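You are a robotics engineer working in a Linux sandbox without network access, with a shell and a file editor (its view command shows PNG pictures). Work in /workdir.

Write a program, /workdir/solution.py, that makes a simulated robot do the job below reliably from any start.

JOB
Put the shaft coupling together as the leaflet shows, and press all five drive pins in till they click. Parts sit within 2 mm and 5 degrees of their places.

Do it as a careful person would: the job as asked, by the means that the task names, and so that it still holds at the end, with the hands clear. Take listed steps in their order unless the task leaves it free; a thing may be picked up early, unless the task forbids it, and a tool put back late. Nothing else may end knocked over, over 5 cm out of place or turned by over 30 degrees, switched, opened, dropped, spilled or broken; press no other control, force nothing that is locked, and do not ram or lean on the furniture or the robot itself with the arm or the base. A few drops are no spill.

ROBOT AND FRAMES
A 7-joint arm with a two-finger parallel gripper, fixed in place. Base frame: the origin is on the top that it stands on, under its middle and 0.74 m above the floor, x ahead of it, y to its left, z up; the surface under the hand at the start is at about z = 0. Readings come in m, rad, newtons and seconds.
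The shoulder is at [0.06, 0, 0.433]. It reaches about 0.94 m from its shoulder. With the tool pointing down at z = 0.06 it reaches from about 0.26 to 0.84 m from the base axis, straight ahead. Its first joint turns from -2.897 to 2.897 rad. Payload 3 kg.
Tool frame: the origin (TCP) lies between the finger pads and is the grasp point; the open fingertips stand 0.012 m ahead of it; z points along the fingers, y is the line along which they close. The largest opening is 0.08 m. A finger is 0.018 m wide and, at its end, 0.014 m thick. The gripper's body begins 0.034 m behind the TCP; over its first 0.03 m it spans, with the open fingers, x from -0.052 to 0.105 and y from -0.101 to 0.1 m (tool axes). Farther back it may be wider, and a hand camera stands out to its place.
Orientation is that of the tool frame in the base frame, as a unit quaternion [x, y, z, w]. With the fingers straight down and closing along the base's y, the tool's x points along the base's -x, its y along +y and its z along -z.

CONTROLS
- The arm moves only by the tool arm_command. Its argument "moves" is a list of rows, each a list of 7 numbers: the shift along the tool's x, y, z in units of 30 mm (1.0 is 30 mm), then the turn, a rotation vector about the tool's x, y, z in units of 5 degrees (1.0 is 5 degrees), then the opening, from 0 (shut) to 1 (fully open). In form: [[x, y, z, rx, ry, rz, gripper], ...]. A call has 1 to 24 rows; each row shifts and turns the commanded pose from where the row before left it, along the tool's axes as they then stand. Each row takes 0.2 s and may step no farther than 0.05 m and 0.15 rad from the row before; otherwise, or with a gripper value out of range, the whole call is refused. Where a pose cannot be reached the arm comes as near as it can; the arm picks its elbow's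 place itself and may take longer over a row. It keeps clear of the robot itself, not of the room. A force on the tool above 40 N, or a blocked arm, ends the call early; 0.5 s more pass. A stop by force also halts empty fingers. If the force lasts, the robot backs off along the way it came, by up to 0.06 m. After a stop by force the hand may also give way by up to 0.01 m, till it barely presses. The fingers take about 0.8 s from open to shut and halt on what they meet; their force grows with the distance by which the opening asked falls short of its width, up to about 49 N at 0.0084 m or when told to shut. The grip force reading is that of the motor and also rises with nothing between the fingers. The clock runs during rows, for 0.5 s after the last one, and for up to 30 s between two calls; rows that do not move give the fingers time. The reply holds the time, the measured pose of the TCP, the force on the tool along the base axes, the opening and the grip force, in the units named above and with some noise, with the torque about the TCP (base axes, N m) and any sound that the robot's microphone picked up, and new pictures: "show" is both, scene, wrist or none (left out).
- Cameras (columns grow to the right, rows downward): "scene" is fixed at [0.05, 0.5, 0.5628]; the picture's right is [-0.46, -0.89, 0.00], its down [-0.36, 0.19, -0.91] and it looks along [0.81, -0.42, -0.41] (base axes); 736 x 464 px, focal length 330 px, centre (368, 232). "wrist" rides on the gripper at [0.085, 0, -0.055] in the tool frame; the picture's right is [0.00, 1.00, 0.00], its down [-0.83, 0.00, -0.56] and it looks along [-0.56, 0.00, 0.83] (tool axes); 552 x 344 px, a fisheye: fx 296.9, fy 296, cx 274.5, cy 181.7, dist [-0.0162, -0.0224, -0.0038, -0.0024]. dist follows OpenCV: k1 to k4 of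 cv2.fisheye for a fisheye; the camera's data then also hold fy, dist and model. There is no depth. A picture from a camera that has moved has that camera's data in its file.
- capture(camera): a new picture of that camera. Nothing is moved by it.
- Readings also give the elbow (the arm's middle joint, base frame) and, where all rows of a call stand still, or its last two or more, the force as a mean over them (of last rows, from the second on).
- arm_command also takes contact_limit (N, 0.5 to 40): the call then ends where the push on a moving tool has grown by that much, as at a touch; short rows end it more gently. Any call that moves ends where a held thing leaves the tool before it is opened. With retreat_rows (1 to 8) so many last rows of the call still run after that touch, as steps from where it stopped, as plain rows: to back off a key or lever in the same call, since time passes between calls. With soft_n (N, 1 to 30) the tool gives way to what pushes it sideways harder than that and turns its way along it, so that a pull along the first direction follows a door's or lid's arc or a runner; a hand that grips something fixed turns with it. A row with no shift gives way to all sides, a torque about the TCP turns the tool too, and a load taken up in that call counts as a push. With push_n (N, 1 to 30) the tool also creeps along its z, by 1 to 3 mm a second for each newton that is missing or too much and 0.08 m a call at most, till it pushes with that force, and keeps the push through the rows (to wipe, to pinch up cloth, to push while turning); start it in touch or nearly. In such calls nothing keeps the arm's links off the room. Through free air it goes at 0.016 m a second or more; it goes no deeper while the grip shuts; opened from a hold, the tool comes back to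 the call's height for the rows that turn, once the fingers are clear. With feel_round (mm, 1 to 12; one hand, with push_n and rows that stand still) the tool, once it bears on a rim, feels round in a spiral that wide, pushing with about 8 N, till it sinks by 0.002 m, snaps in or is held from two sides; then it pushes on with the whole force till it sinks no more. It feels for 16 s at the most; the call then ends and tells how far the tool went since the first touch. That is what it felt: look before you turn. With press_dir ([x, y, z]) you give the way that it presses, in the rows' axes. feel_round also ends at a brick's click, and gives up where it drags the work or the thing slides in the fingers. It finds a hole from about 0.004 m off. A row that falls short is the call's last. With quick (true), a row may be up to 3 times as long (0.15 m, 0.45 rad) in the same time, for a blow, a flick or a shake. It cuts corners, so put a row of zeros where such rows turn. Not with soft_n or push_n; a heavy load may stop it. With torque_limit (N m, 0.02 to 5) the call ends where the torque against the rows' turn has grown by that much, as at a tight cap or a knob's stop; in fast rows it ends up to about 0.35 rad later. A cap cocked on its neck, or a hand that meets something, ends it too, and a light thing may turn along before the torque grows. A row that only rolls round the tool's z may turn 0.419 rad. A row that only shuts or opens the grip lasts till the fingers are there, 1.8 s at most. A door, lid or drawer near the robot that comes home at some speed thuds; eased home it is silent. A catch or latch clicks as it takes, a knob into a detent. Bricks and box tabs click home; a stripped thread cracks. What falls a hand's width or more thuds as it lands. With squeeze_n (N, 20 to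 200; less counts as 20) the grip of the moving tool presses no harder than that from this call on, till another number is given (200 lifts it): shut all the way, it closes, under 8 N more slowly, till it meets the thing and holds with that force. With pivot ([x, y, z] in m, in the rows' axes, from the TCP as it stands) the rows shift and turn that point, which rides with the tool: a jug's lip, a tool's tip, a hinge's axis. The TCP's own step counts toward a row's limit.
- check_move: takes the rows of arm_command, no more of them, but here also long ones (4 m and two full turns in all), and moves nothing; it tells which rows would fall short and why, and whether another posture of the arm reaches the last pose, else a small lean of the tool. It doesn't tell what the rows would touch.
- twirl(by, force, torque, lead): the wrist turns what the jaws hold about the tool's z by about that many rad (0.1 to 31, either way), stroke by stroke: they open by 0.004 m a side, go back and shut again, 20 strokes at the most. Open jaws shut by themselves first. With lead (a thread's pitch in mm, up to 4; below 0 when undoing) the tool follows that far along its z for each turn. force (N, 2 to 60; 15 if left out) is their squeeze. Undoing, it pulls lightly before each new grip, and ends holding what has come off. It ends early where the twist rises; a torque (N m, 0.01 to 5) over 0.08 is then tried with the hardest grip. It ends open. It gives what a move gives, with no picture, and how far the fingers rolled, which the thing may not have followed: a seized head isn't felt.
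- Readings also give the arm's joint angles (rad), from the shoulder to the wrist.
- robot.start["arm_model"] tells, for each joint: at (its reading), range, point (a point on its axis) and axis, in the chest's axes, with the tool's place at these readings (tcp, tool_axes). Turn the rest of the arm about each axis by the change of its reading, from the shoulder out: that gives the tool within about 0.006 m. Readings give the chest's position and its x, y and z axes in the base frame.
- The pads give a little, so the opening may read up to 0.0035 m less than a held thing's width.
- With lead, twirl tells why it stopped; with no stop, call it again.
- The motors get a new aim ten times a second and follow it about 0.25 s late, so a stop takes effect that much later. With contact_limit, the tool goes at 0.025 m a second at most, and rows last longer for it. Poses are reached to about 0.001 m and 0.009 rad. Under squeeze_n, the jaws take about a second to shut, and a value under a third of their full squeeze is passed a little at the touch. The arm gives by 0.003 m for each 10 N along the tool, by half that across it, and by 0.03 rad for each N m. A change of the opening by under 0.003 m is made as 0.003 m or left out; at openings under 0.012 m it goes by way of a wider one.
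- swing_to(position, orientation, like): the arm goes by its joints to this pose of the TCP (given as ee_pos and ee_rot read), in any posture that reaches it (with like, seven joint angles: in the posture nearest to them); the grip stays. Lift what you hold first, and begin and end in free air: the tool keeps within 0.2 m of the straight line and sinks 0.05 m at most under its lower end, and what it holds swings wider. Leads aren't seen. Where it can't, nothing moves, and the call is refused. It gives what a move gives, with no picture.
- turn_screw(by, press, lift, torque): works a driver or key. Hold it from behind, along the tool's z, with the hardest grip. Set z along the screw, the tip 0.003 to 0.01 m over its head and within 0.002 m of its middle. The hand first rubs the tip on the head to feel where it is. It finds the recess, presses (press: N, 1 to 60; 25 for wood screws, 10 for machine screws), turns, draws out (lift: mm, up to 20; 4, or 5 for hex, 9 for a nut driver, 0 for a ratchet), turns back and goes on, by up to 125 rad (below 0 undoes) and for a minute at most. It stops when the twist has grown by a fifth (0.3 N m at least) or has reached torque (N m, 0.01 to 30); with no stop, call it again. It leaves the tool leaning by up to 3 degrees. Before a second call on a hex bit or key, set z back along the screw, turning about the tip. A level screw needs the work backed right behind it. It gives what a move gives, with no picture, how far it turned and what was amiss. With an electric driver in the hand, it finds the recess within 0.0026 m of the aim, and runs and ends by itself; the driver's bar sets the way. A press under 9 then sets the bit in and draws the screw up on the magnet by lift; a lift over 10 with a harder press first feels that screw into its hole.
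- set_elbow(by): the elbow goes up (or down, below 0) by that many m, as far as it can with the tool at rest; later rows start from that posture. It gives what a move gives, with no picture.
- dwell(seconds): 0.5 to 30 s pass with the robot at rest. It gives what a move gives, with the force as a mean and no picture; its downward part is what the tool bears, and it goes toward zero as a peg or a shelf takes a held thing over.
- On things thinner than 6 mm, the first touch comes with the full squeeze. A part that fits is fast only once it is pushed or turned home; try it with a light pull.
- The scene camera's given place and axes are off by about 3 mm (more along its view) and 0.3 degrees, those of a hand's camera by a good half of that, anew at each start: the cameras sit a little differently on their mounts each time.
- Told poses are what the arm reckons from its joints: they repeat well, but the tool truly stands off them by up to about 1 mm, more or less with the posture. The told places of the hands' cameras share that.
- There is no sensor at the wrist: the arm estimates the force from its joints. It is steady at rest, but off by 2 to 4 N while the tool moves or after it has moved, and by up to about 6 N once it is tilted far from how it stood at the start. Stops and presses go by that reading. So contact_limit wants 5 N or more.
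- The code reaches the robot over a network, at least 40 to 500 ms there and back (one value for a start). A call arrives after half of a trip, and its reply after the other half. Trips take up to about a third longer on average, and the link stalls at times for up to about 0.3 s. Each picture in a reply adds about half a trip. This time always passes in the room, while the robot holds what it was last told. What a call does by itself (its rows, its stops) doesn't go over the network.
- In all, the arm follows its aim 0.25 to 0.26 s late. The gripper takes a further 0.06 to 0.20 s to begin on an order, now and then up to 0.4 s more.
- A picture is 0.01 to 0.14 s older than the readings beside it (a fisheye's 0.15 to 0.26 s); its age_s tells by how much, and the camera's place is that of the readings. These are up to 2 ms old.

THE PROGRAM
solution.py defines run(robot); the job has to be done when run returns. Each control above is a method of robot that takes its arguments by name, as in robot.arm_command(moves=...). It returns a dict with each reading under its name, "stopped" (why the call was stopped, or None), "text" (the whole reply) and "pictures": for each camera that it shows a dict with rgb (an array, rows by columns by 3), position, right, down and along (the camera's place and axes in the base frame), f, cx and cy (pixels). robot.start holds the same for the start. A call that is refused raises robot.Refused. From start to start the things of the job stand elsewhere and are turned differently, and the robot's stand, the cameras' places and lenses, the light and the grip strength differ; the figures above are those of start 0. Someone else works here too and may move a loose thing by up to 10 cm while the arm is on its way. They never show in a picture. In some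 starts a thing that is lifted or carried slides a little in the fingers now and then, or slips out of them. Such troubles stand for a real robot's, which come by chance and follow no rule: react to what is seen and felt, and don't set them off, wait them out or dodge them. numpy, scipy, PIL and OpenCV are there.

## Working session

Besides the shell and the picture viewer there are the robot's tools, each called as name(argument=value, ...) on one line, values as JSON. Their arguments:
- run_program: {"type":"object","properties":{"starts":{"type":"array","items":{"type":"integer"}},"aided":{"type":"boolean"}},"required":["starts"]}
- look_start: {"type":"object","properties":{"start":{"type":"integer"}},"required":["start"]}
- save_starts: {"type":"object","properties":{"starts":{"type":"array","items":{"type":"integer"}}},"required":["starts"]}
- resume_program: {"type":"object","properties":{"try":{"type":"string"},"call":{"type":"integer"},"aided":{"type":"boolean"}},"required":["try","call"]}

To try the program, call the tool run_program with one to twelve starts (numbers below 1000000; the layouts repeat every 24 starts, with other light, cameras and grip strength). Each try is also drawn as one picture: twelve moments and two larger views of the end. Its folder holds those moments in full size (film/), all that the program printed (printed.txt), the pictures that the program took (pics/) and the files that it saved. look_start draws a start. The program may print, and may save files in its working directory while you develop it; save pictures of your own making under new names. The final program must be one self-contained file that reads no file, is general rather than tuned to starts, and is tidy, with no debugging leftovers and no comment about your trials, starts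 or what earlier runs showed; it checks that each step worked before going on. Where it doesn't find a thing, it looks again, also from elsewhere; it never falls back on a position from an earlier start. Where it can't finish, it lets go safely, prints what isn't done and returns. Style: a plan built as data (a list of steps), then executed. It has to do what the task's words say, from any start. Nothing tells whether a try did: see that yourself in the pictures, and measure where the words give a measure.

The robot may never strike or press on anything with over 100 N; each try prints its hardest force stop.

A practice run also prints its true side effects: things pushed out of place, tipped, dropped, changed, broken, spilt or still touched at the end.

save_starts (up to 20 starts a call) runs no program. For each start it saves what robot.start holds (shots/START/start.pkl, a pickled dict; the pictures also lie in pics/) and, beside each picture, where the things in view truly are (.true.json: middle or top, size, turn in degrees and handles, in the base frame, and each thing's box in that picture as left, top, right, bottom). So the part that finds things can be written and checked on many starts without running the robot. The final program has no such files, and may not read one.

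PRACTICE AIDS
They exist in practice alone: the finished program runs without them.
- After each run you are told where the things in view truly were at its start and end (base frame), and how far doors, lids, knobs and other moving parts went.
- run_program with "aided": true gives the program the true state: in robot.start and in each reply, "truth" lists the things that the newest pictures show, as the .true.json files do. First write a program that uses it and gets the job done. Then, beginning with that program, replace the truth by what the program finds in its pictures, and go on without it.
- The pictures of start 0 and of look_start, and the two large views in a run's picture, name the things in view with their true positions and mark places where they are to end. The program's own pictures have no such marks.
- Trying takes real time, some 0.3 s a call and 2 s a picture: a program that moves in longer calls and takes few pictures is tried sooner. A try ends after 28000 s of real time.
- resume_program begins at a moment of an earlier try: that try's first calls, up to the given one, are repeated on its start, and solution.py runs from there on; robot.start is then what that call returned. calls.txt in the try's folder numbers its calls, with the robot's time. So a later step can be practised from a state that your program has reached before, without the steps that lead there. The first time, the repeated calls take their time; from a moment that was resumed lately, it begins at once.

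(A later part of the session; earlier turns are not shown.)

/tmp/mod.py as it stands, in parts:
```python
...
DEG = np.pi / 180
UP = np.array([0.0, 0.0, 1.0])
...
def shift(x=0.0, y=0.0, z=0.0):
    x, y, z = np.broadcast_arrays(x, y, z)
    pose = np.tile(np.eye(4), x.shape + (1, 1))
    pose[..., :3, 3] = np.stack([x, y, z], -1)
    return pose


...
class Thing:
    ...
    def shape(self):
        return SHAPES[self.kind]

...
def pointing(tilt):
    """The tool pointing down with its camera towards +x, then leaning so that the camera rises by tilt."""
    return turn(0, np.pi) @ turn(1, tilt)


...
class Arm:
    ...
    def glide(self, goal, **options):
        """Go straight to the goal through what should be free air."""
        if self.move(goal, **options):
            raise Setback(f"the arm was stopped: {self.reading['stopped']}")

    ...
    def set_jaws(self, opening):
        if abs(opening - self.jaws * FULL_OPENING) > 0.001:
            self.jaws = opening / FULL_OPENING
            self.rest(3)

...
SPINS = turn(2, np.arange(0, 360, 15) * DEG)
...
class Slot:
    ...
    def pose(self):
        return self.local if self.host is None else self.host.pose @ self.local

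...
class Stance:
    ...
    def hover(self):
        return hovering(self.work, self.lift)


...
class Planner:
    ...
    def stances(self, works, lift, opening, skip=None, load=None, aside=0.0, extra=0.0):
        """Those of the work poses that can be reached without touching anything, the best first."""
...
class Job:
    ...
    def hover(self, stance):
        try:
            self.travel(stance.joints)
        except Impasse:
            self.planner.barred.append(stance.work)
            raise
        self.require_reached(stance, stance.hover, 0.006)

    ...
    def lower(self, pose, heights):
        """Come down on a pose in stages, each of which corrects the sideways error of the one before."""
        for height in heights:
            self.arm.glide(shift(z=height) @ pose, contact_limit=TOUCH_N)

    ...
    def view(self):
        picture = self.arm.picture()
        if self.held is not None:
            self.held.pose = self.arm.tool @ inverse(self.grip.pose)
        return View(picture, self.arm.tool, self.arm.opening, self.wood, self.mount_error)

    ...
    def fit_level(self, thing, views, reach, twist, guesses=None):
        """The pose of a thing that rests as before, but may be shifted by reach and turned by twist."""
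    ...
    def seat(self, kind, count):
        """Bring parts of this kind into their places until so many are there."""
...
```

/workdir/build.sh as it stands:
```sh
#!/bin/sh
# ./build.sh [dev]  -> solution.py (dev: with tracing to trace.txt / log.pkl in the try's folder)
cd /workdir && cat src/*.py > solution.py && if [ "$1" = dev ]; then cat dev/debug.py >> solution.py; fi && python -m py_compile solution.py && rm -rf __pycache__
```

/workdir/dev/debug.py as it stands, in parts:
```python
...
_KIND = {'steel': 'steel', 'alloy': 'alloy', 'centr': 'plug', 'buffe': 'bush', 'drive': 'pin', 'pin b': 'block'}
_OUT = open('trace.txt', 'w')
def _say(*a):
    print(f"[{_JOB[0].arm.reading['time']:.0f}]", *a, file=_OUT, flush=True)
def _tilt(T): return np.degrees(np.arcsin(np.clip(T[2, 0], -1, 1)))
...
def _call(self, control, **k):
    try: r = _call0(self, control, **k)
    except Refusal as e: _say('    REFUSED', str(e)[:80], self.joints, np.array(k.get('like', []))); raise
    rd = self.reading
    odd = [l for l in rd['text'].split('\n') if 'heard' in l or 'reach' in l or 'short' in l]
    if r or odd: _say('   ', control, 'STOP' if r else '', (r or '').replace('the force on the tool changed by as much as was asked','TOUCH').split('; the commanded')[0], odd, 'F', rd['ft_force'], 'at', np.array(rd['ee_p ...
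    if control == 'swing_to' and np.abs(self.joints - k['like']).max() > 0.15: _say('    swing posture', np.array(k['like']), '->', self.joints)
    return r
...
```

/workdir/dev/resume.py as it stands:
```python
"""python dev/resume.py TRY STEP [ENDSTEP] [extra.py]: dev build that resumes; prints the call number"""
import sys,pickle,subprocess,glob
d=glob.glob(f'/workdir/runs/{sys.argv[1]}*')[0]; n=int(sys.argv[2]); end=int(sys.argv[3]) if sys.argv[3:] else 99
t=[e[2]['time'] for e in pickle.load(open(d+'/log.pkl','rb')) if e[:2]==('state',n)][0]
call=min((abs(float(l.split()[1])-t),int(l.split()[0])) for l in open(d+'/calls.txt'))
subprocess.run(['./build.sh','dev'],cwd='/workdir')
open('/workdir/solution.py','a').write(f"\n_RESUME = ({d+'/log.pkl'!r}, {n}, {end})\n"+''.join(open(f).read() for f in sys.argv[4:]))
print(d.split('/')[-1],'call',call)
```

```bash
cd /workdir && tail -150 runs/013_start43/trace.txt | cut -c1-220; cat runs/013_start43/printed.txt
```

```text
[837]   measure_grip pin v73 sup 0.94 d [ 0.42 -0.24  0.54] r [ 0.   -0.36 -0.  ] TRUE-ERR [-0.56 -0.52  0.57] 
[837]   measure_grip pin v73 sup 0.90 d [ 0.65 -0.24  0.42] r [ 0.  -0.5 -0. ] TRUE-ERR [-0.55 -0.76  0.52] 
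[837]   fit_level alloy v73 sup 0.92 d [ 0.94 -1.3   0.14] r [ 0.    0.   -0.33] TRUE-ERR [-0.22 -1.01  0.13] yaw -0.1 
[844]   insert True way 10.0 off [-0.32 -0.16  0.09] F [2.4, 2.4, -2.9]
[848] PLAN w18 pin at [785.53 289.21  73.53] -> alloy0 cost 2.2 (0.4,0.5) tilts 30,30 q [ 0.3   0.96 -0.    1.36  0.76  0.69  1.51] [ 0.46  1.04 -0.03  1.35 -0.18  0.24 -2.83] 1.4s
[856]   fit_seated pin v74 sup 1.00 d [-0.58 -0.18  0.21] r [-1.34 -1.71 -0.01] TRUE-ERR [-0.05 -0.97  0.74] 
[865]   pick True 0.0169
[865]    vias 1 0.7s
[865]     REFUSED swing_to was refused: it found no way there; nothing moved [ 0.32  0.95 -0.01  1.4   0.74  0.65  1.51] [ 0.45  0.91 -0.01  1.41 -0.19  0.3  -2.84]
[865]    vias 1 0.7s
[868]     REFUSED swing_to was refused: it found no way there; nothing moved [ 0.33  0.83 -0.04  1.44  0.71  0.71  1.57] [ 0.46  1.04 -0.03  1.35 -0.18  0.24 -2.83]
[868]    vias 1 0.6s
[868]     REFUSED swing_to was refused: it found no way there; nothing moved [ 0.33  0.83 -0.04  1.44  0.71  0.71  1.57] [ 0.45  0.91 -0.01  1.41 -0.19  0.3  -2.84]
[868]    vias 1 0.5s
[868]     REFUSED swing_to was refused: it found no way there; nothing moved [ 0.33  0.83 -0.04  1.44  0.71  0.71  1.57] [ 0.44  0.79  0.    1.44 -0.17  0.4  -2.87]
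[868]    vias 1 0.5s
[870]     REFUSED swing_to was refused: it found no way there; nothing moved [ 0.36  0.64 -0.09  1.44  0.62  0.89  1.7 ] [ 0.46  1.04 -0.03  1.35 -0.18  0.24 -2.83]
[870]    vias 1 0.5s
[870]     REFUSED swing_to was refused: it found no way there; nothing moved [ 0.36  0.64 -0.09  1.44  0.62  0.89  1.7 ] [ 0.45  0.91 -0.01  1.41 -0.19  0.3  -2.84]
[877]     swing_to STOP the held thing left the tool ['heard: thud'] F [-2.8, 4.0, -5.2] at [578.8 405.4 152.6]
[877]     swing posture [ 0.73  1.05 -0.    1.28  0.02  1.41  1.41] -> [0.6  0.98 0.   1.23 0.23 1.38 1.46]
[877] !! SETBACK in recover the arm was stopped: the held thing left the tool; the commanded pose is now the measured one
[882]    vias 1 0.6s
[912] map 10s steel(0.790,0.329) block(0.488,-0.119) pinL(0.816,0.146) pinL(0.500,0.492) pinL(0.632,0.114) pinL(0.465,0.012) pinL(0.558,-0.137) posts 14 leaflet True
[933]   fit_level alloy v83 sup 0.91 d [-0.78  0.87 -0.11] r [-0.   -0.    1.38] TRUE-ERR [-1.01 -0.14  0.03] yaw -0.4 
[933]   stock pin []
[933] map 11s steel(0.789,0.330) block(0.488,-0.119) pinL(0.816,0.146) pinL(0.500,0.492) pinL(0.632,0.114) pinL(0.465,0.012) pinL(0.558,-0.137) posts 14 leaflet True
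[933] PLAN w18 pin at [500.26 492.13   7.8 ] -> alloy3 cost 0.9 (0.2,0.2) tilts 45,-39 q [ 0.62  1.02 -0.01  1.53  1.02  0.99  0.73] [ 0.22  1.07 -0.01  1.19  0.88  0.96 -1.95] 1.4s
[950]    vias 1 0.5s
[958]   fit_level pin v84 sup 0.96 d [-0.02 -2.17 -0.09] r [0.   0.   0.97] TRUE-ERR [ 0.1  -0.62 -0.29] 
[958]   fit_level pin v84 sup 0.35 d [ 0.84 -3.16 -0.09] r [-0.   -0.   -2.54] TRUE-ERR [ 0.97 -1.61 -0.28] 
[958]   fit_level pin v84 sup 0.96 d [-0.15 -0.77 -0.08] r [ 0.    0.   -2.66] TRUE-ERR [ 0.11 -0.63 -0.28] 
[967]   pick True 0.0169
[967]    vias 1 0.5s
[975]   measure_grip pin v85 sup 0.91 d [-0.4   0.42  0.1 ] r [-0.   -0.91  0.  ] TRUE-ERR [-0.08 -0.96 -0.37] 
[975]   measure_grip pin v85 sup 0.85 d [-0.68  0.42  0.29] r [-0.   -1.18  0.  ] TRUE-ERR [-0.09 -0.62 -0.34] 
[975]   fit_level alloy v85 sup 0.94 d [ 0.38 -0.73 -0.14] r [ 0.    0.   -0.07] TRUE-ERR [-0.62 -0.87 -0.11] yaw -0.5 
[982]   insert True way 10.0 off [ 0.29 -0.82  0.01] F [2.4, 0.9, -3.6]
[986] PLAN w18 pin at [784.86 289.38  73.29] -> alloy0 cost 2.2 (0.4,0.6) tilts 30,30 q [ 0.3   0.96 -0.    1.37  0.76  0.68  1.52] [ 0.29  1.05  0.17  1.35 -0.16  0.23 -3.22] 2.2s
[995]   fit_seated pin v86 sup 1.00 d [-0.12 -0.39  0.59] r [-0.46  0.34  0.  ] TRUE-ERR [-1.26 -1.01  0.88] 
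[1004]   pick True 0.0169
[1004]    vias 1 0.7s
[1004]     REFUSED swing_to was refused: it found no way there; nothing moved [ 0.32  0.96 -0.03  1.37  0.76  0.69  1.52] [ 0.3   0.92  0.17  1.41 -0.11  0.3  -3.25]
[1004]    vias 1 0.7s
[1007]     REFUSED swing_to was refused: it found no way there; nothing moved [ 0.33  0.84 -0.05  1.42  0.73  0.75  1.57] [ 0.29  1.05  0.17  1.35 -0.16  0.23 -3.22]
[1007]    vias 1 0.5s
[1007]     REFUSED swing_to was refused: it found no way there; nothing moved [ 0.33  0.84 -0.05  1.42  0.73  0.75  1.57] [ 0.3   0.92  0.17  1.41 -0.11  0.3  -3.25]
[1007]    vias 1 0.6s
[1007]     REFUSED swing_to was refused: it found no way there; nothing moved [ 0.33  0.84 -0.05  1.42  0.73  0.75  1.57] [ 0.3   0.8   0.17  1.44 -0.08  0.39 -3.26]
[1007]    vias 1 0.6s
[1010]     REFUSED swing_to was refused: it found no way there; nothing moved [ 0.35  0.65 -0.1   1.41  0.65  0.93  1.71] [ 0.29  1.05  0.17  1.35 -0.16  0.23 -3.22]
[1010]    vias 1 0.5s
[1010]     REFUSED swing_to was refused: it found no way there; nothing moved [ 0.35  0.65 -0.1   1.41  0.65  0.93  1.71] [ 0.3   0.92  0.17  1.41 -0.11  0.3  -3.25]
[1026]    vias 1 0.6s
[1057] map 13s steel(0.790,0.329) block(0.488,-0.120) pinL(0.428,0.345) pinL(0.814,0.148) pinL(0.631,0.114) pinL(0.465,0.012) pinL(0.554,-0.135) posts 16 leaflet True
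[1091] map 25s steel(0.790,0.329) block(0.488,-0.120) pinL(0.815,0.147) pinL(0.631,0.114) pinL(0.428,0.345) pinL(0.465,0.012) pinL(0.554,-0.135) posts 21 leaflet True
[1127]   fit_level alloy v101 sup 0.92 d [-0.4   0.68  0.06] r [-0.   -0.    1.33] TRUE-ERR [-1.03  0.81 -0.05] yaw 0.6 
[1127]   stock pin []
[1127] map 18s steel(0.789,0.330) block(0.488,-0.120) pinL(0.815,0.147) pinL(0.631,0.114) pinL(0.428,0.345) pinL(0.465,0.012) pinL(0.554,-0.135) posts 21 leaflet True
[1127] PLAN w18 pin at [427.5 345.3   7.8] -> alloy3 cost 1.1 (0.3,0.2) tilts 45,-39 q [ 0.99  0.74  0.05  2.11 -1.24  0.87 -0.38] [ 0.22  1.07 -0.01  1.19  0.88  0.96 -1.95] 1.8s
[1157]   fit_level pin v102 sup 0.97 d [-1.96  0.16 -0.01] r [-0.   -0.    1.79] TRUE-ERR [-0.75  0.21 -0.21] 
[1157]   fit_level pin v102 sup 0.47 d [-2.71  0.75 -0.11] r [ 0.   0.  -7.2] TRUE-ERR [-1.5   0.81 -0.3 ] 
[1157]   fit_level pin v102 sup 0.97 d [-0.26 -0.09 -0.  ] r [-0.   -0.    0.47] TRUE-ERR [-0.76  0.21 -0.2 ] 
[1166]   pick True 0.0169
[1166]    vias 1 0.6s
[1174]   measure_grip pin v103 sup 0.87 d [-0.2   0.23  0.66] r [-0.  -1.4  0. ] TRUE-ERR [-0.4  -0.78  0.61] 
[1174]   measure_grip pin v103 sup 0.90 d [-0.61  0.24  0.97] r [-0.   -1.24  0.  ] TRUE-ERR [-0.42 -0.27  0.62] 
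[1174]   fit_level alloy v103 sup 0.94 d [ 0.43 -0.84  0.12] r [ 0.   0.  -0.5] TRUE-ERR [-0.6  -0.03  0.07] yaw 0.1 
[1181]   insert True way 10.0 off [0.14 0.06 0.42] F [3.2, 1.1, -2.8]
[1185] PLAN w18 pin at [784.56 289.27  73.47] -> alloy0 cost 2.3 (0.4,0.9) tilts -25,-25 q [ 0.31  0.96  0.    1.35  0.61  0.69 -1.48] [ 0.45  1.06 -0.01  1.27 -0.14  0.39  0.27] 1.5s
[1189]   fit_seated pin v104 sup 0.82 d [ 0.46 -0.06 -0.23] r [ 0.29  0.07 -0.  ] TRUE-ERR [ 0.02 -0.79  0.24] 
[1198]   pick True 0.0166
[1198]    vias 1 0.6s
[1204]   measure_grip pin v105 sup 0.86 d [ 0.04  0.85 -0.18] r [-0.   -0.02  0.  ] TRUE-ERR [-0.97  0.41  0.59] 
[1204]   measure_grip pin v105 sup 0.66 d [-0.81  0.78  3.59] r [-0.   -6.59  0.  ] TRUE-ERR [ 1.3   1.03 -2.47] 
[1204]   fit_level alloy v105 sup 0.86 d [-0.33  0.58  0.09] r [-0.   -0.    0.57] TRUE-ERR [-0.93 -0.44  0.16] yaw 0.6 
[1211]   insert True way 10.0 off [-0.33 -0.53  0.33] F [1.8, 0.9, -4.0]
[1216]   fit_seated pin v106 sup 0.92 d [ 0.04 -0.36 -0.62] r [ 0.79 -0.29  0.  ] TRUE-ERR [-0.93 -0.25 -0.06] 
[1216] STEP 10 press pin 1 till it clicks
[1220]   fit_level alloy v107 sup 0.85 d [-0.   -0.21 -0.02] r [-0.   -0.    0.23] TRUE-ERR [-0.93  0.34  0.14] yaw -0.1 
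[1242]     arm_command   ['heard: snap'] F [-4.7, -3.4, 12.4] at [821.  360.8  87.2]
[1245]   push True
[1245] STEP 11 set pin 2 into its hole
[1245] PLAN w12 pin at [814.73 146.9    7.8 ] -> bench cost 1.1 (0.3,0.1) tilts -7,-7 q [ 0.23  1.17 -0.    1.17 -0.16  0.74  1.13] [ 0.84  0.85 -0.02  1.81 -0.25  0.47  1.58] 3.1s
[1250]    vias 1 0.5s
[1254]   fit_level pin v108 sup 0.98 d [-1.75  4.39 -0.07] r [-0.   -0.   -0.99] TRUE-ERR [ 0.07  0.27 -0.27] 
[1254]   fit_level pin v108 sup 0.45 d [ 0.73 -2.36  0.11] r [-0.  -0.  -1.5] TRUE-ERR [ 2.56 -6.48 -0.09] 
[1254]   fit_level pin v108 sup 0.98 d [-0.73  0.44 -0.  ] r [-0.   -0.    0.46] TRUE-ERR [ 0.    0.34 -0.2 ] 
[1263]   pick True 0.0104
[1263]    vias 1 0.6s
[1276] PLAN w18 pin at [512.55 452.55   7.8 ] -> alloy3 cost 0.7 (0.2,0.2) tilts 45,-39 q [ 0.55  1.16 -0.01  1.24  0.71  1.28  0.67] [ 0.22  1.08 -0.01  1.18  0.88  0.96 -1.95] 1.5s
[1279]    vias 1 0.5s
[1284]   fit_level pin v109 sup 0.95 d [ 0.85 -0.1  -0.07] r [ 0.    0.   -0.75] TRUE-ERR [ 0.   -0.03 -0.27] 
[1284]   fit_level pin v109 sup 0.39 d [ 1.7  -1.29 -0.11] r [ 0.   -0.    6.47] TRUE-ERR [ 0.86 -1.22 -0.31] 
[1284]   fit_level pin v109 sup 0.95 d [-1.54 -1.58 -0.06] r [ 0.    0.   -2.08] TRUE-ERR [ 0.01 -0.03 -0.26] 
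[1292]   pick True 0.0169
[1292]    vias 1 0.8s
[1300]   measure_grip pin v110 sup 0.86 d [-0.34  0.32 -0.43] r [-0.   -0.43  0.  ] TRUE-ERR [-0.59 -0.19  0.31] 
[1300]   measure_grip pin v110 sup 0.83 d [-0.32  0.33 -0.51] r [-0.  -1.2  0. ] TRUE-ERR [-0.59 -0.25  0.36] 
[1300]   fit_level alloy v110 sup 0.93 d [ 0.74 -0.07 -0.05] r [ 0.   0.  -0.9] TRUE-ERR [-0.19 -0.73  0.1 ] yaw -0.0 
[1307]   insert True way 10.0 off [-0.06 -0.04  0.48] F [3.3, 0.2, -4.7]
[1311] PLAN w18 pin at [784.91 289.57  73.5 ] -> alloy4 cost 2.0 (0.4,0.4) tilts 30,30 q [ 0.3   0.96 -0.    1.37  0.76  0.68  1.52] [ 0.41  1.05  0.01  1.26 -0.69  0.5  -1.94] 2.3s
[1320]   fit_seated pin v111 sup 1.00 d [-0.2  -0.06  0.55] r [-1.33 -0.35 -0.  ] TRUE-ERR [-0.29 -0.49  1.05] 
[1329]   pick True 0.0169
[1329]    vias 1 0.5s
[1338]   measure_grip pin v112 sup 0.86 d [-0.   -0.21 -0.23] r [-0.    0.34 -0.  ] TRUE-ERR [-0.17  0.81  1.23] 
[1338]   measure_grip pin v112 sup 0.89 d [ 0.27 -0.22 -0.44] r [-0.    0.23 -0.  ] TRUE-ERR [-0.04  0.79  1.55] 
[1338]   fit_level alloy v112 sup 1.00 d [-1.28  1.06 -0.34] r [-0.    0.    0.74] TRUE-ERR [-1.47  0.33 -0.24] yaw 0.7 
[1346]   insert True way 10.0 off [ 0.45 -0.27  1.07] F [0.6, -1.6, -1.5]
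[1350]   fit_seated pin v113 sup 1.00 d [-0.19  0.15  0.92] r [-0.57  0.06 -0.  ] TRUE-ERR [-1.2   1.02  1.08] 
[1350] STEP 12 press pin 2 till it clicks
[1356]   fit_level alloy v114 sup 0.94 d [-0.25 -0.12 -0.14] r [-0.    0.   -0.68] TRUE-ERR [-1.71  0.21 -0.38] yaw 0.0 
[1381]   push False
[1384]    vias 1 0.8s
[1416] map 10s steel(0.789,0.330) block(0.487,-0.120) pinL(0.465,0.013) pinL(0.632,0.114) pinL(0.553,-0.134) posts 17 leaflet True
[1439]   fit_level alloy v123 sup 0.90 d [ 0.68 -0.2   0.18] r [-0.   -0.    1.86] TRUE-ERR [-1.03  1.02 -0.2 ] yaw 0.2 
[1439]   stock pin []
[1439] map 10s steel(0.789,0.330) block(0.487,-0.120) pinL(0.465,0.013) pinL(0.632,0.114) pinL(0.553,-0.134) posts 17 leaflet True
[1456]   fit_level alloy v124 sup 0.92 d [-0.74 -0.37 -0.11] r [-0.    0.   -0.41] TRUE-ERR [-1.77  0.65 -0.32] yaw -0.2 
[1480]   push False
[1484]    vias 1 0.6s
[1515] map 10s steel(0.789,0.329) block(0.488,-0.120) pinL(0.631,0.114) pinL(0.466,0.012) pinL(0.556,-0.136) posts 14 leaflet True
[1536]   fit_level alloy v133 sup 0.92 d [ 0.9  -0.31  0.47] r [-0.   -0.    1.69] TRUE-ERR [-0.87  0.34  0.16] yaw -0.5 
[1536]   stock pin []
[1536] map 9s steel(0.790,0.329) block(0.488,-0.120) pinL(0.631,0.114) pinL(0.466,0.012) pinL(0.556,-0.136) posts 14 leaflet True
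[1552]   fit_level alloy v134 sup 0.93 d [-0.63  0.28 -0.35] r [-0.   0.  -0.3] TRUE-ERR [-1.5   0.62 -0.19] yaw -0.8 
[1577]   push False
[1580]    vias 1 0.8s
[1612] map 11s steel(0.789,0.329) block(0.487,-0.120) pinL(0.465,0.013) pinL(0.632,0.115) pinL(0.553,-0.135) posts 16 leaflet True
[1645] map 21s steel(0.789,0.329) block(0.487,-0.120) pinL(0.632,0.114) pinL(0.465,0.013) pinL(0.553,-0.135) posts 21 leaflet True
[1679]   fit_level alloy v149 sup 0.91 d [ 0.89 -0.2   0.1 ] r [-0.   -0.    1.92] TRUE-ERR [-0.61  0.41 -0.09] yaw -0.4 
[1679]   stock pin []
[1679] map 21s steel(0.790,0.329) block(0.487,-0.120) pinL(0.632,0.114) pinL(0.465,0.013) pinL(0.553,-0.135) posts 21 leaflet True
[1707]   fit_level alloy v150 sup 0.95 d [-0.86  0.16 -0.22] r [-0.   0.  -0.5] TRUE-ERR [-1.47  0.58 -0.31] yaw -0.9 
[1732]   push False
[1735]    vias 1 0.6s
[1767] map 9s steel(0.789,0.329) block(0.487,-0.120) pinL(0.465,0.013) pinL(0.632,0.114) pinL(0.553,-0.134) posts 15 leaflet True
[1789]   fit_level alloy v159 sup 0.93 d [ 0.74 -0.31  0.24] r [-0.   -0.    1.83] TRUE-ERR [-0.74  0.27 -0.07] yaw 0.1 
[1789]   stock pin []
[1789] map 9s steel(0.790,0.329) block(0.487,-0.120) pinL(0.465,0.013) pinL(0.632,0.114) pinL(0.553,-0.134) posts 15 leaflet True
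[1805]   fit_level alloy v160 sup 0.92 d [-0.83 -0.07 -0.19] r [-0.    0.   -0.53] TRUE-ERR [-1.56  0.2  -0.26] yaw -0.5 
[1829]   push False
[1833]    vias 1 0.6s
[1867] map 8s steel(0.789,0.329) block(0.487,-0.120) pinL(0.465,0.012) pinL(0.632,0.114) pinL(0.559,-0.137) posts 14 leaflet True
[1888]   fit_level alloy v169 sup 0.91 d [ 0.78 -0.08 -0.17] r [-0.   -0.    1.94] TRUE-ERR [-0.78  0.12 -0.43] yaw -0.5 
[1888]   stock pin []
[1888] map 8s steel(0.790,0.329) block(0.487,-0.120) pinL(0.465,0.012) pinL(0.632,0.114) pinL(0.559,-0.137) posts 14 leaflet True
[1902]   fit_level alloy v170 sup 0.90 d [-0.68  0.3  -0.02] r [-0.    0.   -0.64] TRUE-ERR [-1.47  0.42 -0.45] yaw -1.1 
[1926]   push False
[1929] END cpu 560 real 3811
put bush 1 into a pocket: the steel isn't where it was
put bush 1 into a pocket: the arm was stopped: the held thing left the tool; the commanded pose is now the measured one
put the alloy half on, keyway over keyway: the robot finds no way there
set pin 1 into its hole: the robot finds no way there
set pin 1 into its hole: the arm was stopped: the held thing left the tool; the commanded pose is now the measured one
set pin 1 into its hole: the robot finds no way there
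press pin 2 till it clicks: the pin doesn't click home
press pin 2 till it clicks: the pin doesn't click home
press pin 2 till it clicks: the pin doesn't click home
press pin 2 till it clicks: the pin doesn't click home
press pin 2 till it clicks: the pin doesn't click home
press pin 2 till it clicks: the pin doesn't click home
Not done: press pin 2 till it clicks; set pin 3 into its hole; press pin 3 till it clicks; set pin 4 into its hole; press pin 4 till it clicks; set pin 5 into its hole; press pin 5 till it clicks; move clear
```

```bash
cd /workdir && awk '$2>1350 && $2<1385' runs/013_start43/calls.txt | cut -c1-260; echo; awk '$2>1216 && $2<1246' runs/013_start43/calls.txt | cut -c1-260; ls runs/013_start43 runs/013_start43/film
```

```text
615 1350.5 s arm_command
616 1352.4 s arm_command
617 1355.6 s swing_to
618 1356.5 s arm_command
619 1359.2 s arm_command
620 1360.1 s arm_command
621 1365.5 s arm_command
622 1366.5 s arm_command
623 1368.0 s arm_command
624 1368.8 s arm_command
625 1369.6 s arm_command
626 1372.5 s arm_command
627 1373.9 s arm_command
628 1374.8 s arm_command
629 1375.6 s arm_command
630 1377.8 s arm_command
631 1379.2 s arm_command
632 1380.6 s arm_command
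633 1382.0 s arm_command
634 1384.1 s arm_command

542 1217.6 s arm_command
543 1219.6 s swing_to
544 1220.5 s arm_command
545 1223.2 s arm_command
546 1224.0 s arm_command
547 1229.4 s arm_command
548 1230.6 s arm_command
549 1232.0 s arm_command
550 1232.9 s arm_command
551 1233.8 s arm_command
552 1236.8 s arm_command
553 1238.2 s arm_command
554 1239.2 s arm_command
555 1240.0 s arm_command
556 1242.2 s arm_command
557 1243.7 s arm_command
558 1245.1 s arm_command
runs/013_start43:
calls.txt
film
film.png
log.pkl
pics
printed.txt
solution.py
trace.txt

runs/013_start43/film:
00_0s.png
01_48s.png
02_106s.png
03_195s.png
04_279s.png
05_446s.png
06_616s.png
07_860s.png
08_1151s.png
09_1429s.png
10_1669s.png
11_1929s.png
```

```bash
cd /workdir && for s in 37 47; do grep -n -B12 -A3 "push False" runs/013_start$s/trace.txt | cut -c1-230; echo ======; done
```

```text
111-[468]   fit_level pin v39 sup 0.51 d [-0.92 -0.44 -0.01] r [-0.    0.   -0.54] TRUE-ERR [-0.81 -0.98 -0.21] 
112-[468]   fit_level pin v39 sup 0.89 d [-0.06 -0.77 -0.1 ] r [ 0.   -0.   -0.72] TRUE-ERR [-0.69 -0.43 -0.3 ] 
113-[468]   fit_level block v39 sup 1.00 d [ 0.02 -0.5  -0.02] r [0.   0.   0.12] TRUE-ERR [-1.09 -0.33 -0.02] 
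114-[476]   pick True 0.0168
115-[476]    vias 2 0.8s
116-[488]   measure_grip pin v40 sup 0.90 d [0.29 0.32 0.64] r [-0.   -0.33  0.  ] TRUE-ERR [-1.05 -0.08  0.35] 
117-[488]   measure_grip pin v40 sup 0.90 d [0.49 0.32 0.45] r [-0.   -1.19  0.  ] TRUE-ERR [-1.32 -0.13  0.36] 
118-[488]   fit_level alloy v40 sup 0.97 d [-0.27  0.28  0.12] r [-0.   -0.   -0.33] TRUE-ERR [-1.33  0.2   0.23] yaw 0.1 
119-[496]   insert True way 10.0 off [ 0.18  0.25 -0.03] F [-1.6, 0.6, -1.3]
120-[500]   fit_seated pin v41 sup 0.85 d [ 0.19  0.06 -0.45] r [-0.59  0.67  0.  ] TRUE-ERR [-1.25  0.19  0.18] 
121-[500] STEP 12 press pin 2 till it clicks
122-[509]   fit_level alloy v42 sup 0.95 d [ 0.08  0.01 -0.22] r [ 0.   -0.   -0.01] TRUE-ERR [-1.25  0.21  0.  ] yaw 0.1 
123:[534]   push False
124-[537]    vias 1 0.6s
125-[571] map 10s steel(0.153,0.718) block(0.379,0.210) pinL(0.477,0.184) pinL(0.334,0.350) pinL(0.433,0.118) posts 29 leaflet True
126-[594]   fit_level alloy v51 sup 0.87 d [-1.46  0.03  0.1 ] r [-0.   0.   0.5] TRUE-ERR [-1.71  0.24  0.1 ] yaw 0.2 
--
198-[923]     REFUSED swing_to was refused: it found no way there; nothing moved [0.98 0.44 0.02 2.48 1.85 0.69 0.3 ] [ 1.36  0.72 -0.03  1.85  1.44  0.52 -2.14]
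199-[923]    vias 1 0.6s
200-[932]   measure_grip pin v76 sup 0.90 d [-0.35  0.89 -0.11] r [-0.   -0.88  0.  ] TRUE-ERR [-1.8   0.02  1.02] 
201-[932]   measure_grip pin v76 sup 0.94 d [-0.44  0.89 -0.07] r [-0.   -1.78  0.  ] TRUE-ERR [-1.85  0.09  1.06] 
202-[932]   fit_level alloy v76 sup 0.92 d [ 0.16 -0.35  0.14] r [ 0.   -0.    0.32] TRUE-ERR [-0.83  0.52  0.4 ] yaw 0.1 
203-[939]   insert True way 10.0 off [0.01 0.45 0.4 ] F [-0.5, 0.3, 0.3]
204-[944]   fit_seated pin v77 sup 0.87 d [-0.26  0.02 -0.37] r [-0.36 -1.79  0.01] TRUE-ERR [-0.87 -0.06  0.43] 
205-[944] STEP 16 press pin 4 till it clicks
206-[952]   fit_level alloy v78 sup 0.94 d [-0.54  0.23 -0.33] r [ 0.   -0.   -0.58] TRUE-ERR [-1.37  0.75  0.08] yaw -0.5 
207-[962]     arm_command STOP stopped in row 2: the force on the tool passed its limit at 40 N (the readings are from after the stop) [] F [-0.7, 1.4, 0.1] at [169.3 683.8  98.3]
208-[968]     arm_command STOP stopped in row 12: the force on the tool passed its limit at 42 N (the readings are from after the stop) [] F [-1.5, -0.7, 3.6] at [169.1 683.7  97.3]
209-[974]     arm_command STOP stopped in row 8: the force on the tool passed its limit at 46 N (the readings are from after the stop) [] F [-2.5, -0.4, 4.2] at [169.4 683.9  97. ]
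210:[976]   push False
211-[980]    vias 1 0.6s
212-[1013] map 8s steel(0.151,0.718) block(0.379,0.210) pinL(0.433,0.118) posts 12 leaflet True
213-[1013]    vias 1 0.5s
======
159-[892]   pick True 0.0166
160-[892]    vias 1 0.6s
161-[896]   measure_grip pin v80 sup 0.87 d [ 0.07  0.16 -0.08] r [ 0.   -0.04  0.  ] TRUE-ERR [-0.66 -0.67  1.73] 
162-[896]   measure_grip pin v80 sup 0.87 d [ 0.37  0.16 -0.31] r [ 0.   -0.19  0.  ] TRUE-ERR [-0.66 -0.82  2.08] 
163-[896]   fit_level alloy v80 sup 0.93 d [ 0.38  0.26 -0.44] r [ 0.   0.  -0.3] TRUE-ERR [-1.22 -0.02 -0.15] yaw -0.5 
164-[904]   insert True way 10.0 off [ 0.55 -0.24  0.58] F [4.9, 1.5, 0.0]
165-[909]   fit_seated pin v81 sup 1.00 d [ 0.11 -0.11  2.04] r [-0.56 -0.34 -0.  ] TRUE-ERR [-0.8  -0.46  2.28] 
166-[909] STEP 12 press pin 2 till it clicks
167-[914]   fit_level alloy v82 sup 0.97 d [-0.23  0.21 -0.47] r [ 0.   -0.    0.42] TRUE-ERR [-1.45  0.19 -0.62] yaw -0.1 
168-[922]     arm_command STOP stopped in row 22: the force on the tool passed its limit at 42 N (the readings are from after the stop) [] F [2.2, 3.1, 2.0] at [177.  291.5  99.6]
169-[929]     arm_command STOP stopped in row 11: the force on the tool passed its limit at 52 N (the readings are from after the stop) [] F [4.8, 1.6, 0.5] at [175.9 292.3  99.3]
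170-[934]     arm_command STOP stopped in row 7: the force on the tool passed its limit at 56 N (the readings are from after the stop) [] F [4.3, 0.9, 2.4] at [176.6 292.9  99.2]
171:[937]   push False
172-[940]    vias 1 0.5s
173-[974] map 11s steel(0.169,0.333) block(0.378,0.160) pinL(0.461,0.107) pinL(0.326,0.081) pinL(0.435,0.226) posts 36 leaflet True
174-[989]     swing posture [ 0.48  0.01 -0.01  2.55 -0.01  1.03 -0.01] -> [ 0.26  0.01  0.22  2.55 -0.01  1.03 -0.01]
======
```

```bash
cd /workdir && python - <<'E'
s=open('dev/debug.py').read()
s=s.replace("""    rd = self.reading
    odd =""","""    rd = self.reading
    print(f"[{rd['time']:.1f}]", control, len(k.get('moves', [])), {a: b for a, b in k.items() if a not in ('moves', 'position', 'orientation', 'like')}, 'at', np.array(rd['ee_pos']) * 1000, 'F', rd['ft_force'], 'T', rd['ft_torque'], 'o', rd['opening'], 'q', self.joints, (r or '')[:60], file=_ALL, flush=True)
    odd =""")
s=s.replace("_OUT = open('trace.txt', 'w')","_OUT = open('trace.txt', 'w'); _ALL = open('all.txt', 'w')")
open('dev/debug.py','w').write(s)
E
cat > dev/x_press.py <<'E'

def _tr(job):
    return [ (x['name'][:9], np.array(x['centre'])*1000) for x in job.arm.reading.get('truth') or [] if x['name'].startswith('drive') and x['centre'][2]>.03]
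def _push(self, thing, seat, pushes):
    self.arm.set_jaws(0.0)
    top, lift = shift(*seat[:3, 3] + thing.shape.length * UP), thing.pose[2, 3] - seat[2, 3] + 0.008
    rated = [(stance.cost + 3 * abs(tilt), stance) for tilt in np.array([0, 12, -12, 25, -22, 35]) * DEG
             for stance in self.planner.stances(
                 top @ SPINS @ pointing(tilt) @ shift(0.009 * np.sign(tilt), 0, -0.012), lift, 0.0, thing)]
    stance = min(rated, key=lambda pair: pair[0] + 0.05 * np.abs(pair[1].joints - self.arm.joints).sum())[1]
    _say('stance tilt', _tilt(stance.work), 'q', stance.joints, 'work', stance.work[:3,3]*1000, 'lift', lift)
    self.hover(stance)
    host = self.fit_level(thing.host, [self.view()], 0.004, 3 * DEG)
    work = shift(*(host - thing.host.pose)[:2, 3]) @ stance.work
    self.lower(work, (lift, lift - 0.004))
    down = work[:3,:3].T @ -UP
    z = lift - 0.004; clicks = self.arm.clicks
    while z > -0.03:
        z -= 0.002
        r = self.arm.call('arm_command', moves=[[*(down*0.001/0.03).tolist(),0,0,0,0]]*2 + [[0]*7]*2)
        _say(f'cmd {z*1000:.1f} at', (self.arm.tool-work)[:3,3]*1000, 'F', self.arm.reading['ft_force'], 'T', self.arm.reading['ft_torque'], 'tilt', round(_tilt(self.arm.tool),2), r)
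        if r or self.arm.clicks > clicks: break
    self.view(); _say(_tr(self))
    self.arm.glide(shift(z=lift) @ self.arm.tool, stride=0.008)
    self.view(); _say(_tr(self))
    raise SystemExit
Job.push_down = _push
E
export OMP_NUM_THREADS=1; python dev/resume.py 013_start43 12 13 dev/x_press.py
```

```text
013_start43 call (0.0, 615)
```

resume_program(try="013_start43", call=615, aided=true)

```text
start 43: the program ran to its end; ended at 1385 s after 29 calls; force stops 1, the hardest at 40 N; side effects: none; picture: runs/017_start43/film.png
truly, at the start (base frame, m): steel coupling half middle [0.725, 0.28, 0.023], turned 47.0 degrees; centring plug middle [0.406, 0.105, 0.02], turned -139.0 degrees; alloy coupling half middle [0.291, -0.133, 0.019], turned -25.0 degrees; buffer bush middle [0.602, 0.258, 0.01], turned 95.0 degrees; buffer bush middle [0.626, 0.456, 0.01], turned -9.0 degrees; buffer bush middle [0.669, 0.186, 0.01], turned 172.0 degrees; buffer bush middle [0.582, 0.048, 0.01], turned 98.0 degrees; buffer bush middle [0.846, 0.249, 0.01], turned 16.0 degrees; drive pin middle [0.814, 0.147, 0.008], turned 136.0 degrees; drive pin middle [0.619, -0.011, 0.008], turned -98.0 degrees; drive pin middle [0.552, -0.133, 0.008], turned -152.0 degrees; drive pin middle [0.631, 0.114, 0.008], turned 4.0 degrees; drive pin middle [0.465, 0.012, 0.008], turned 123.0 degrees; pin block middle [0.488, -0.12, 0.013], turned -135.0 degrees; shaft coupling leaflet middle [0.802, -0.079, 0.133], turned -134.0 degrees; rust guard aerosol can middle [0.439, -0.509, 0.095], turned -155.0 degrees
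truly, at the end (base frame, m): steel coupling half middle [0.79, 0.329, 0.023], turned 48.0 degrees; centring plug middle [0.79, 0.329, 0.048], turned 80.0 degrees; alloy coupling half middle [0.79, 0.33, 0.069], turned 48.0 degrees; buffer bush middle [0.77, 0.364, 0.04], turned -177.0 degrees; buffer bush middle [0.816, 0.359, 0.04], turned -117.0 degrees; drive pin middle [0.827, 0.313, 0.052], turned -166.0 degrees; paint marker middle [1.122, 0.219, 0.007], turned -160.0 degrees; shaft coupling leaflet middle [0.802, -0.079, 0.133], turned -134.0 degrees
```

```bash
cd /workdir && cat runs/017_start43/trace.txt | cut -c1-230; cat runs/017_start43/all.txt | tail -8 | cut -c1-250
```

```text
[1343] STEP 12 press pin 2 till it clicks
[1345] stance tilt 25.0 q [ 0.4   1.04 -0.01  1.31 -0.13  0.36 -2.9 ] work [827.97 314.67  87.84] lift 0.0295
[1349]   fit_level alloy v1 sup 0.94 d [-0.49 -0.18 -0.23] r [-0.    0.   -0.45] TRUE-ERR [-1.96  0.15 -0.47] yaw -0.7 
[1354] cmd 23.5 at [-0.28  0.21 23.36] F [1.6, 1.2, -2.3] T [0.01, 0.15, 0.1] tilt 25.15 None
[1355] cmd 21.5 at [-0.08  0.41 20.86] F [4.0, 0.8, -5.7] T [0.01, 0.33, 0.11] tilt 25.15 None
[1356] cmd 19.5 at [ 0.52  0.41 20.26] F [3.5, 0.7, -3.0] T [-0.03, 0.31, 0.01] tilt 24.71 None
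[1358] cmd 17.5 at [ 1.02  0.41 19.76] F [1.2, 0.4, -1.2] T [-0.04, 0.09, -0.01] tilt 24.82 None
[1359] cmd 15.5 at [ 1.12  0.31 18.96] F [0.6, 0.9, 1.9] T [-0.18, 0.0, 0.0] tilt 24.93 None
[1361] cmd 13.5 at [ 1.32  0.11 18.46] F [0.5, 0.5, 4.1] T [-0.14, 0.07, -0.01] tilt 24.93 None
[1362] cmd 11.5 at [-0.38  0.11 12.46] F [2.6, 0.3, 1.0] T [-0.07, 0.27, -0.05] tilt 24.68 None
[1364] cmd 9.5 at [ 0.82  0.41 12.26] F [1.5, 0.0, 3.6] T [-0.09, 0.11, -0.02] tilt 24.82 None
[1365] cmd 7.5 at [ 1.02  0.31 12.06] F [3.2, -1.2, 5.8] T [-0.06, 0.2, 0.07] tilt 24.93 None
[1366] cmd 5.5 at [ 1.42  0.31 11.86] F [1.8, -1.5, 7.0] T [-0.09, 0.1, 0.07] tilt 25.03 None
[1368] cmd 3.5 at [ 1.62  0.51 11.76] F [1.2, -1.9, 9.5] T [-0.12, 0.15, 0.05] tilt 25.03 None
[1369] cmd 1.5 at [ 2.12  0.71 11.76] F [-0.1, -2.6, 12.1] T [-0.09, 0.17, 0.1] tilt 25.15 None
[1371] cmd -0.5 at [ 2.12  0.81 11.66] F [-0.7, -2.9, 15.0] T [-0.1, 0.18, 0.11] tilt 25.17 None
[1372] cmd -2.5 at [ 2.52  0.91 11.56] F [-2.7, -3.5, 19.1] T [-0.19, 0.28, 0.12] tilt 25.17 None
[1374] cmd -4.5 at [ 3.02  0.81 11.16] F [-3.1, -3.0, 20.6] T [-0.28, 0.27, 0.04] tilt 25.29 None
[1375] cmd -6.5 at [ 3.52  0.81 10.96] F [-2.3, -3.8, 21.7] T [-0.25, 0.33, 0.04] tilt 25.4 None
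[1376] cmd -8.5 at [ 4.42  0.61 10.76] F [-0.4, -3.5, 23.3] T [-0.3, 0.33, 0.04] tilt 25.52 None
[1378] cmd -10.5 at [ 4.52  0.61 10.46] F [-0.7, -3.4, 26.5] T [-0.31, 0.31, 0.05] tilt 25.63 None
[1379] cmd -12.5 at [5.62 0.71 9.86] F [-0.6, -4.4, 28.2] T [-0.21, 0.27, 0.04] tilt 25.63 None
[1381] cmd -14.5 at [6.22 0.31 9.46] F [-0.1, -5.5, 31.3] T [0.03, 0.35, 0.08] tilt 25.9 None
[1382]     arm_command STOP stopped in row 3: the force on the tool passed its limit at 40 N (the readings are from after the stop) ['heard: snap'] F [-0.5, 1.3, -0.2] at [829.5 314.6  86.9]
[1382] cmd -16.5 at [ 2.02  0.11 -0.94] F [-0.5, 1.3, -0.2] T [-0.14, 0.11, -0.08] tilt 25.17 stopped in row 3: the force on the tool passed its limit at 40 N (the readings are from after the stop); the commanded pose is now the m
[1382] [('drive pin', array([827., 313.,  52.]))]
[1385] [('drive pin', array([827., 313.,  52.]))]
[1385] END cpu 3 real 537
[1376.4] arm_command 4 {} at [831.9 315.1  98.6] F [-0.4, -3.5, 23.3] T [-0.3, 0.33, 0.04] o 0.0 q [ 0.4   1.28 -0.02  1.03 -0.11  0.39 -2.92] 
[1377.8] arm_command 4 {} at [832.  315.1  98.3] F [-0.7, -3.4, 26.5] T [-0.31, 0.31, 0.05] o 0.0 q [ 0.4   1.28 -0.02  1.03 -0.11  0.39 -2.92] 
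[1379.2] arm_command 4 {} at [833.1 315.2  97.7] F [-0.6, -4.4, 28.2] T [-0.21, 0.27, 0.04] o 0.0 q [ 0.4   1.29 -0.02  1.02 -0.11  0.39 -2.92] 
[1380.7] arm_command 4 {} at [833.7 314.8  97.3] F [-0.1, -5.5, 31.3] T [0.03, 0.35, 0.08] o 0.0 q [ 0.4   1.29 -0.02  1.01 -0.11  0.39 -2.92] 
[1381.7] arm_command 4 {} at [829.5 314.6  86.9] F [-0.5, 1.3, -0.2] T [-0.14, 0.11, -0.08] o 0.0 q [ 0.4   1.3  -0.02  1.02 -0.11  0.39 -2.91] stopped in row 3: the force on the tool passed its limit at 
[1382.5] arm_command 1 {'show': 'wrist'} at [829.6 314.8  87. ] F [1.9, 1.0, -2.2] T [-0.14, 0.05, -0.1] o 0.0 q [ 0.4   1.3  -0.02  1.01 -0.11  0.4  -2.91] 
[1384.1] arm_command 4 {} at [829.7 314.8 116.4] F [3.7, -0.9, -4.3] T [0.14, 0.13, -0.15] o 0.0 q [ 0.39  1.22 -0.01  1.09 -0.12  0.4  -2.91] 
[1384.9] arm_command 1 {'show': 'wrist'} at [829.8 314.7 116.3] F [3.4, -0.9, -4.4] T [0.15, 0.11, -0.12] o 0.0 q [ 0.39  1.22 -0.01  1.09 -0.12  0.4  -2.91] 
```

```bash
cd /workdir && for s in 37 47 42 44 46 25 29 32 33 35; do echo == $s; grep -E "press pin|snap|passed its limit| push " runs/013_start$s/trace.txt | sed -E 's/ +/ /g; s/arm_command//; s/stopped in row/row/; s/the force on the tool passed its limit at//; s/\(the readings are from after the stop\)//; s/STEP [0-9]+ press//; s/till it clicks//' | tr '\n' '|' | sed 's/| *\[[0-9]*\] pin/\n pin/g' | sed -E 's/F \[[^]]*\]//g; s/\[[0-9]+\] //g; s/heard: //g'; echo; done; python dev/resume.py 013_start47 12 13 dev/x_press.py
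```

```text
== 37
 pin 1 | ['snap']  at [155. 758.5 85.8]|push True| pin 2 |push False| STOP row 8:  40 N  ['snap']  at [114.6 734.9 85.6]|push True| pin 3 | ['snap']  at [122.8 690.6 85.6]|push True| pin 4 | STOP row 2:  40 N  []  at [169.3 683.8 98.3]| STOP row 12:  42 N  []  at [169.1 683.7 97.3]| STOP row 8:  46 N  []  at [169.4 683.9 97. ]|push False| ['snap']  at [169.3 683.9 85.9]|push True| pin 5 | ['snap']  at [191.9 725.4 87. ]|push True|
== 47
 pin 1 | ['snap']  at [132.8 306.6 86.9]|push True| pin 2 | STOP row 22:  42 N  []  at [177. 291.5 99.6]| STOP row 11:  52 N  []  at [175.9 292.3 99.3]| STOP row 7:  56 N  []  at [176.6 292.9 99.2]|push False| ['snap']  at [174.7 287.3 87.3]|push True| pin 3 | ['snap']  at [139.6 359. 86.2]|push True| pin 4 | ['snap']  at [209.6 328.4 85.3]|push True| pin 5 | STOP row 2:  40 N  ['snap']  at [184.6 369.5 85.4]|push True|
== 42
 pin 1 | ['snap']  at [188.7 268.9 87.8]|push True| pin 2 | ['snap']  at [231.1 247.4 86.9]|push True| pin 3 | ['snap']  at [194.8 325. 87.9]|push True| pin 4 | ['snap']  at [264. 288.7 85.9]|push True| pin 5 | ['snap']  at [241.3 327.7 86.6]|push True|
== 44
 pin 1 | STOP row 2:  42 N  []  at [240.1 489.8 97. ]| ['snap']  at [240.1 489.8 85.5]|push True| pin 2 | ['snap']  at [249.8 442.6 87. ]|push True| pin 3 | ['snap']  at [297.8 438.3 85.9]|push True| pin 4 | ['snap']  at [314.9 481. 86.5]|push True| pin 5 | ['snap']  at [280.7 511.7 85.8]|push True|
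== 46
 pin 1 | ['snap']  at [486.5 40.1 85.8]|push True| pin 2 | ['snap']  at [511.5 80. 86. ]|push True| pin 3 | ['snap']  at [518.6 4.8 86.5]|push True| pin 4 | ['snap']  at [557.4 69.2 85.7]|push True| pin 5 | ['snap']  at [561.8 22.4 85.9]|push True|
== 25
 pin 1 | ['snap']  at [723.3 260.7 86.3]|push True| pin 2 | ['snap']  at [700.9 301.6 85.5]|push True| pin 3 | ['snap']  at [655.1 290.2 85.4]|push True| pin 4 | STOP row 2:  41 N  []  at [650.8 244.6 96.8]| ['snap']  at [650.4 244.2 85.4]|push True| pin 5 | ['snap']  at [693.2 225. 85.3]|push True|
== 29
 pin 1 | ['snap']  at [282.3 383. 85.3]|push True| pin 2 | STOP row 2:  42 N  []  at [280.2 431.1 97.3]| STOP row 12:  40 N  ['snap']  at [280.8 430.4 85.1]|push True| pin 3 | ['snap']  at [327.7 369. 85.4]|push True| pin 4 | ['snap']  at [352.6 408.1 85.4]|push True| pin 5 | ['snap']  at [323.5 445.4 86.7]|push True|
== 32
 pin 1 | ['snap']  at [159.6 469.4 85.5]|push True| pin 2 | ['snap']  at [188.8 431.2 85.4]|push True| pin 3 | ['snap']  at [232.7 447.2 85.7]|push True| pin 4 | ['snap']  at [187. 509.2 85.3]|push True| pin 5 | ['snap']  at [232.3 493.7 86. ]|push True|
== 33
 pin 1 | ['snap']  at [475.9 307.2 86.1]|push True| pin 2 | ['snap']  at [449.2 237.5 84.8]|push True| pin 3 | ['snap']  at [435.7 282.3 85.3]|push True| pin 4 | ['snap']  at [494.3 234.5 85.9]|push True| pin 5 | ['snap']  at [511.9 277. 86.3]|push True|
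== 35
 pin 1 | ['snap']  at [154. 399.4 85.4]|push True| pin 2 | ['snap']  at [140.4 444.6 85.4]|push True| pin 3 | ['snap']  at [201.1 399.1 85.4]|push True| pin 4 | ['snap']  at [217.4 443.6 86. ]|push True| pin 5 | ['snap']  at [178.5 471.4 86.5]|push True|
013_start47 call (0.0, 414)
```

resume_program(try="013_start47", call=414, aided=true)

```text
start 47: the program ran to its end; ended at 940 s after 21 calls; force stops 1, the hardest at 40 N; side effects: none; picture: runs/018_start47/film.png
truly, at the start (base frame, m): steel coupling half middle [0.17, 0.333, 0.023], turned -150.0 degrees; centring plug middle [0.226, 0.555, 0.02], turned 109.0 degrees; alloy coupling half middle [0.223, 0.122, 0.019], turned 68.0 degrees; buffer bush middle [0.143, 0.563, 0.01], turned 66.0 degrees; buffer bush middle [0.318, 0.695, 0.01], turned 136.0 degrees; buffer bush middle [0.358, 0.517, 0.01], turned -128.0 degrees; buffer bush middle [0.189, 0.654, 0.01], turned 106.0 degrees; buffer bush middle [0.298, 0.362, 0.01], turned -116.0 degrees; drive pin middle [0.326, 0.081, 0.008], turned 90.0 degrees; drive pin middle [0.285, 0.479, 0.008], turned 110.0 degrees; drive pin middle [0.404, 0.358, 0.008], turned 68.0 degrees; drive pin middle [0.462, 0.106, 0.008], turned 141.0 degrees; drive pin middle [0.435, 0.227, 0.008], turned 124.0 degrees; pin block middle [0.38, 0.16, 0.013], turned -90.0 degrees
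truly, at the end (base frame, m): steel coupling half middle [0.17, 0.333, 0.023], turned -151.0 degrees; centring plug middle [0.17, 0.333, 0.048], turned 137.0 degrees; alloy coupling half middle [0.17, 0.333, 0.069], turned -151.0 degrees; buffer bush middle [0.209, 0.328, 0.04], turned 80.0 degrees; drive pin middle [0.326, 0.081, 0.008], turned 90.0 degrees; drive pin middle [0.135, 0.314, 0.052], turned 38.0 degrees; drive pin middle [0.177, 0.294, 0.063], turned 132.0 degrees; drive pin middle [0.462, 0.106, 0.008], turned 141.0 degrees; drive pin middle [0.435, 0.227, 0.008], turned 124.0 degrees; pin block middle [0.38, 0.16, 0.013], turned -90.0 degrees; shaft coupling leaflet middle [0.582, 0.352, 0.133], turned -89.0 degrees
```

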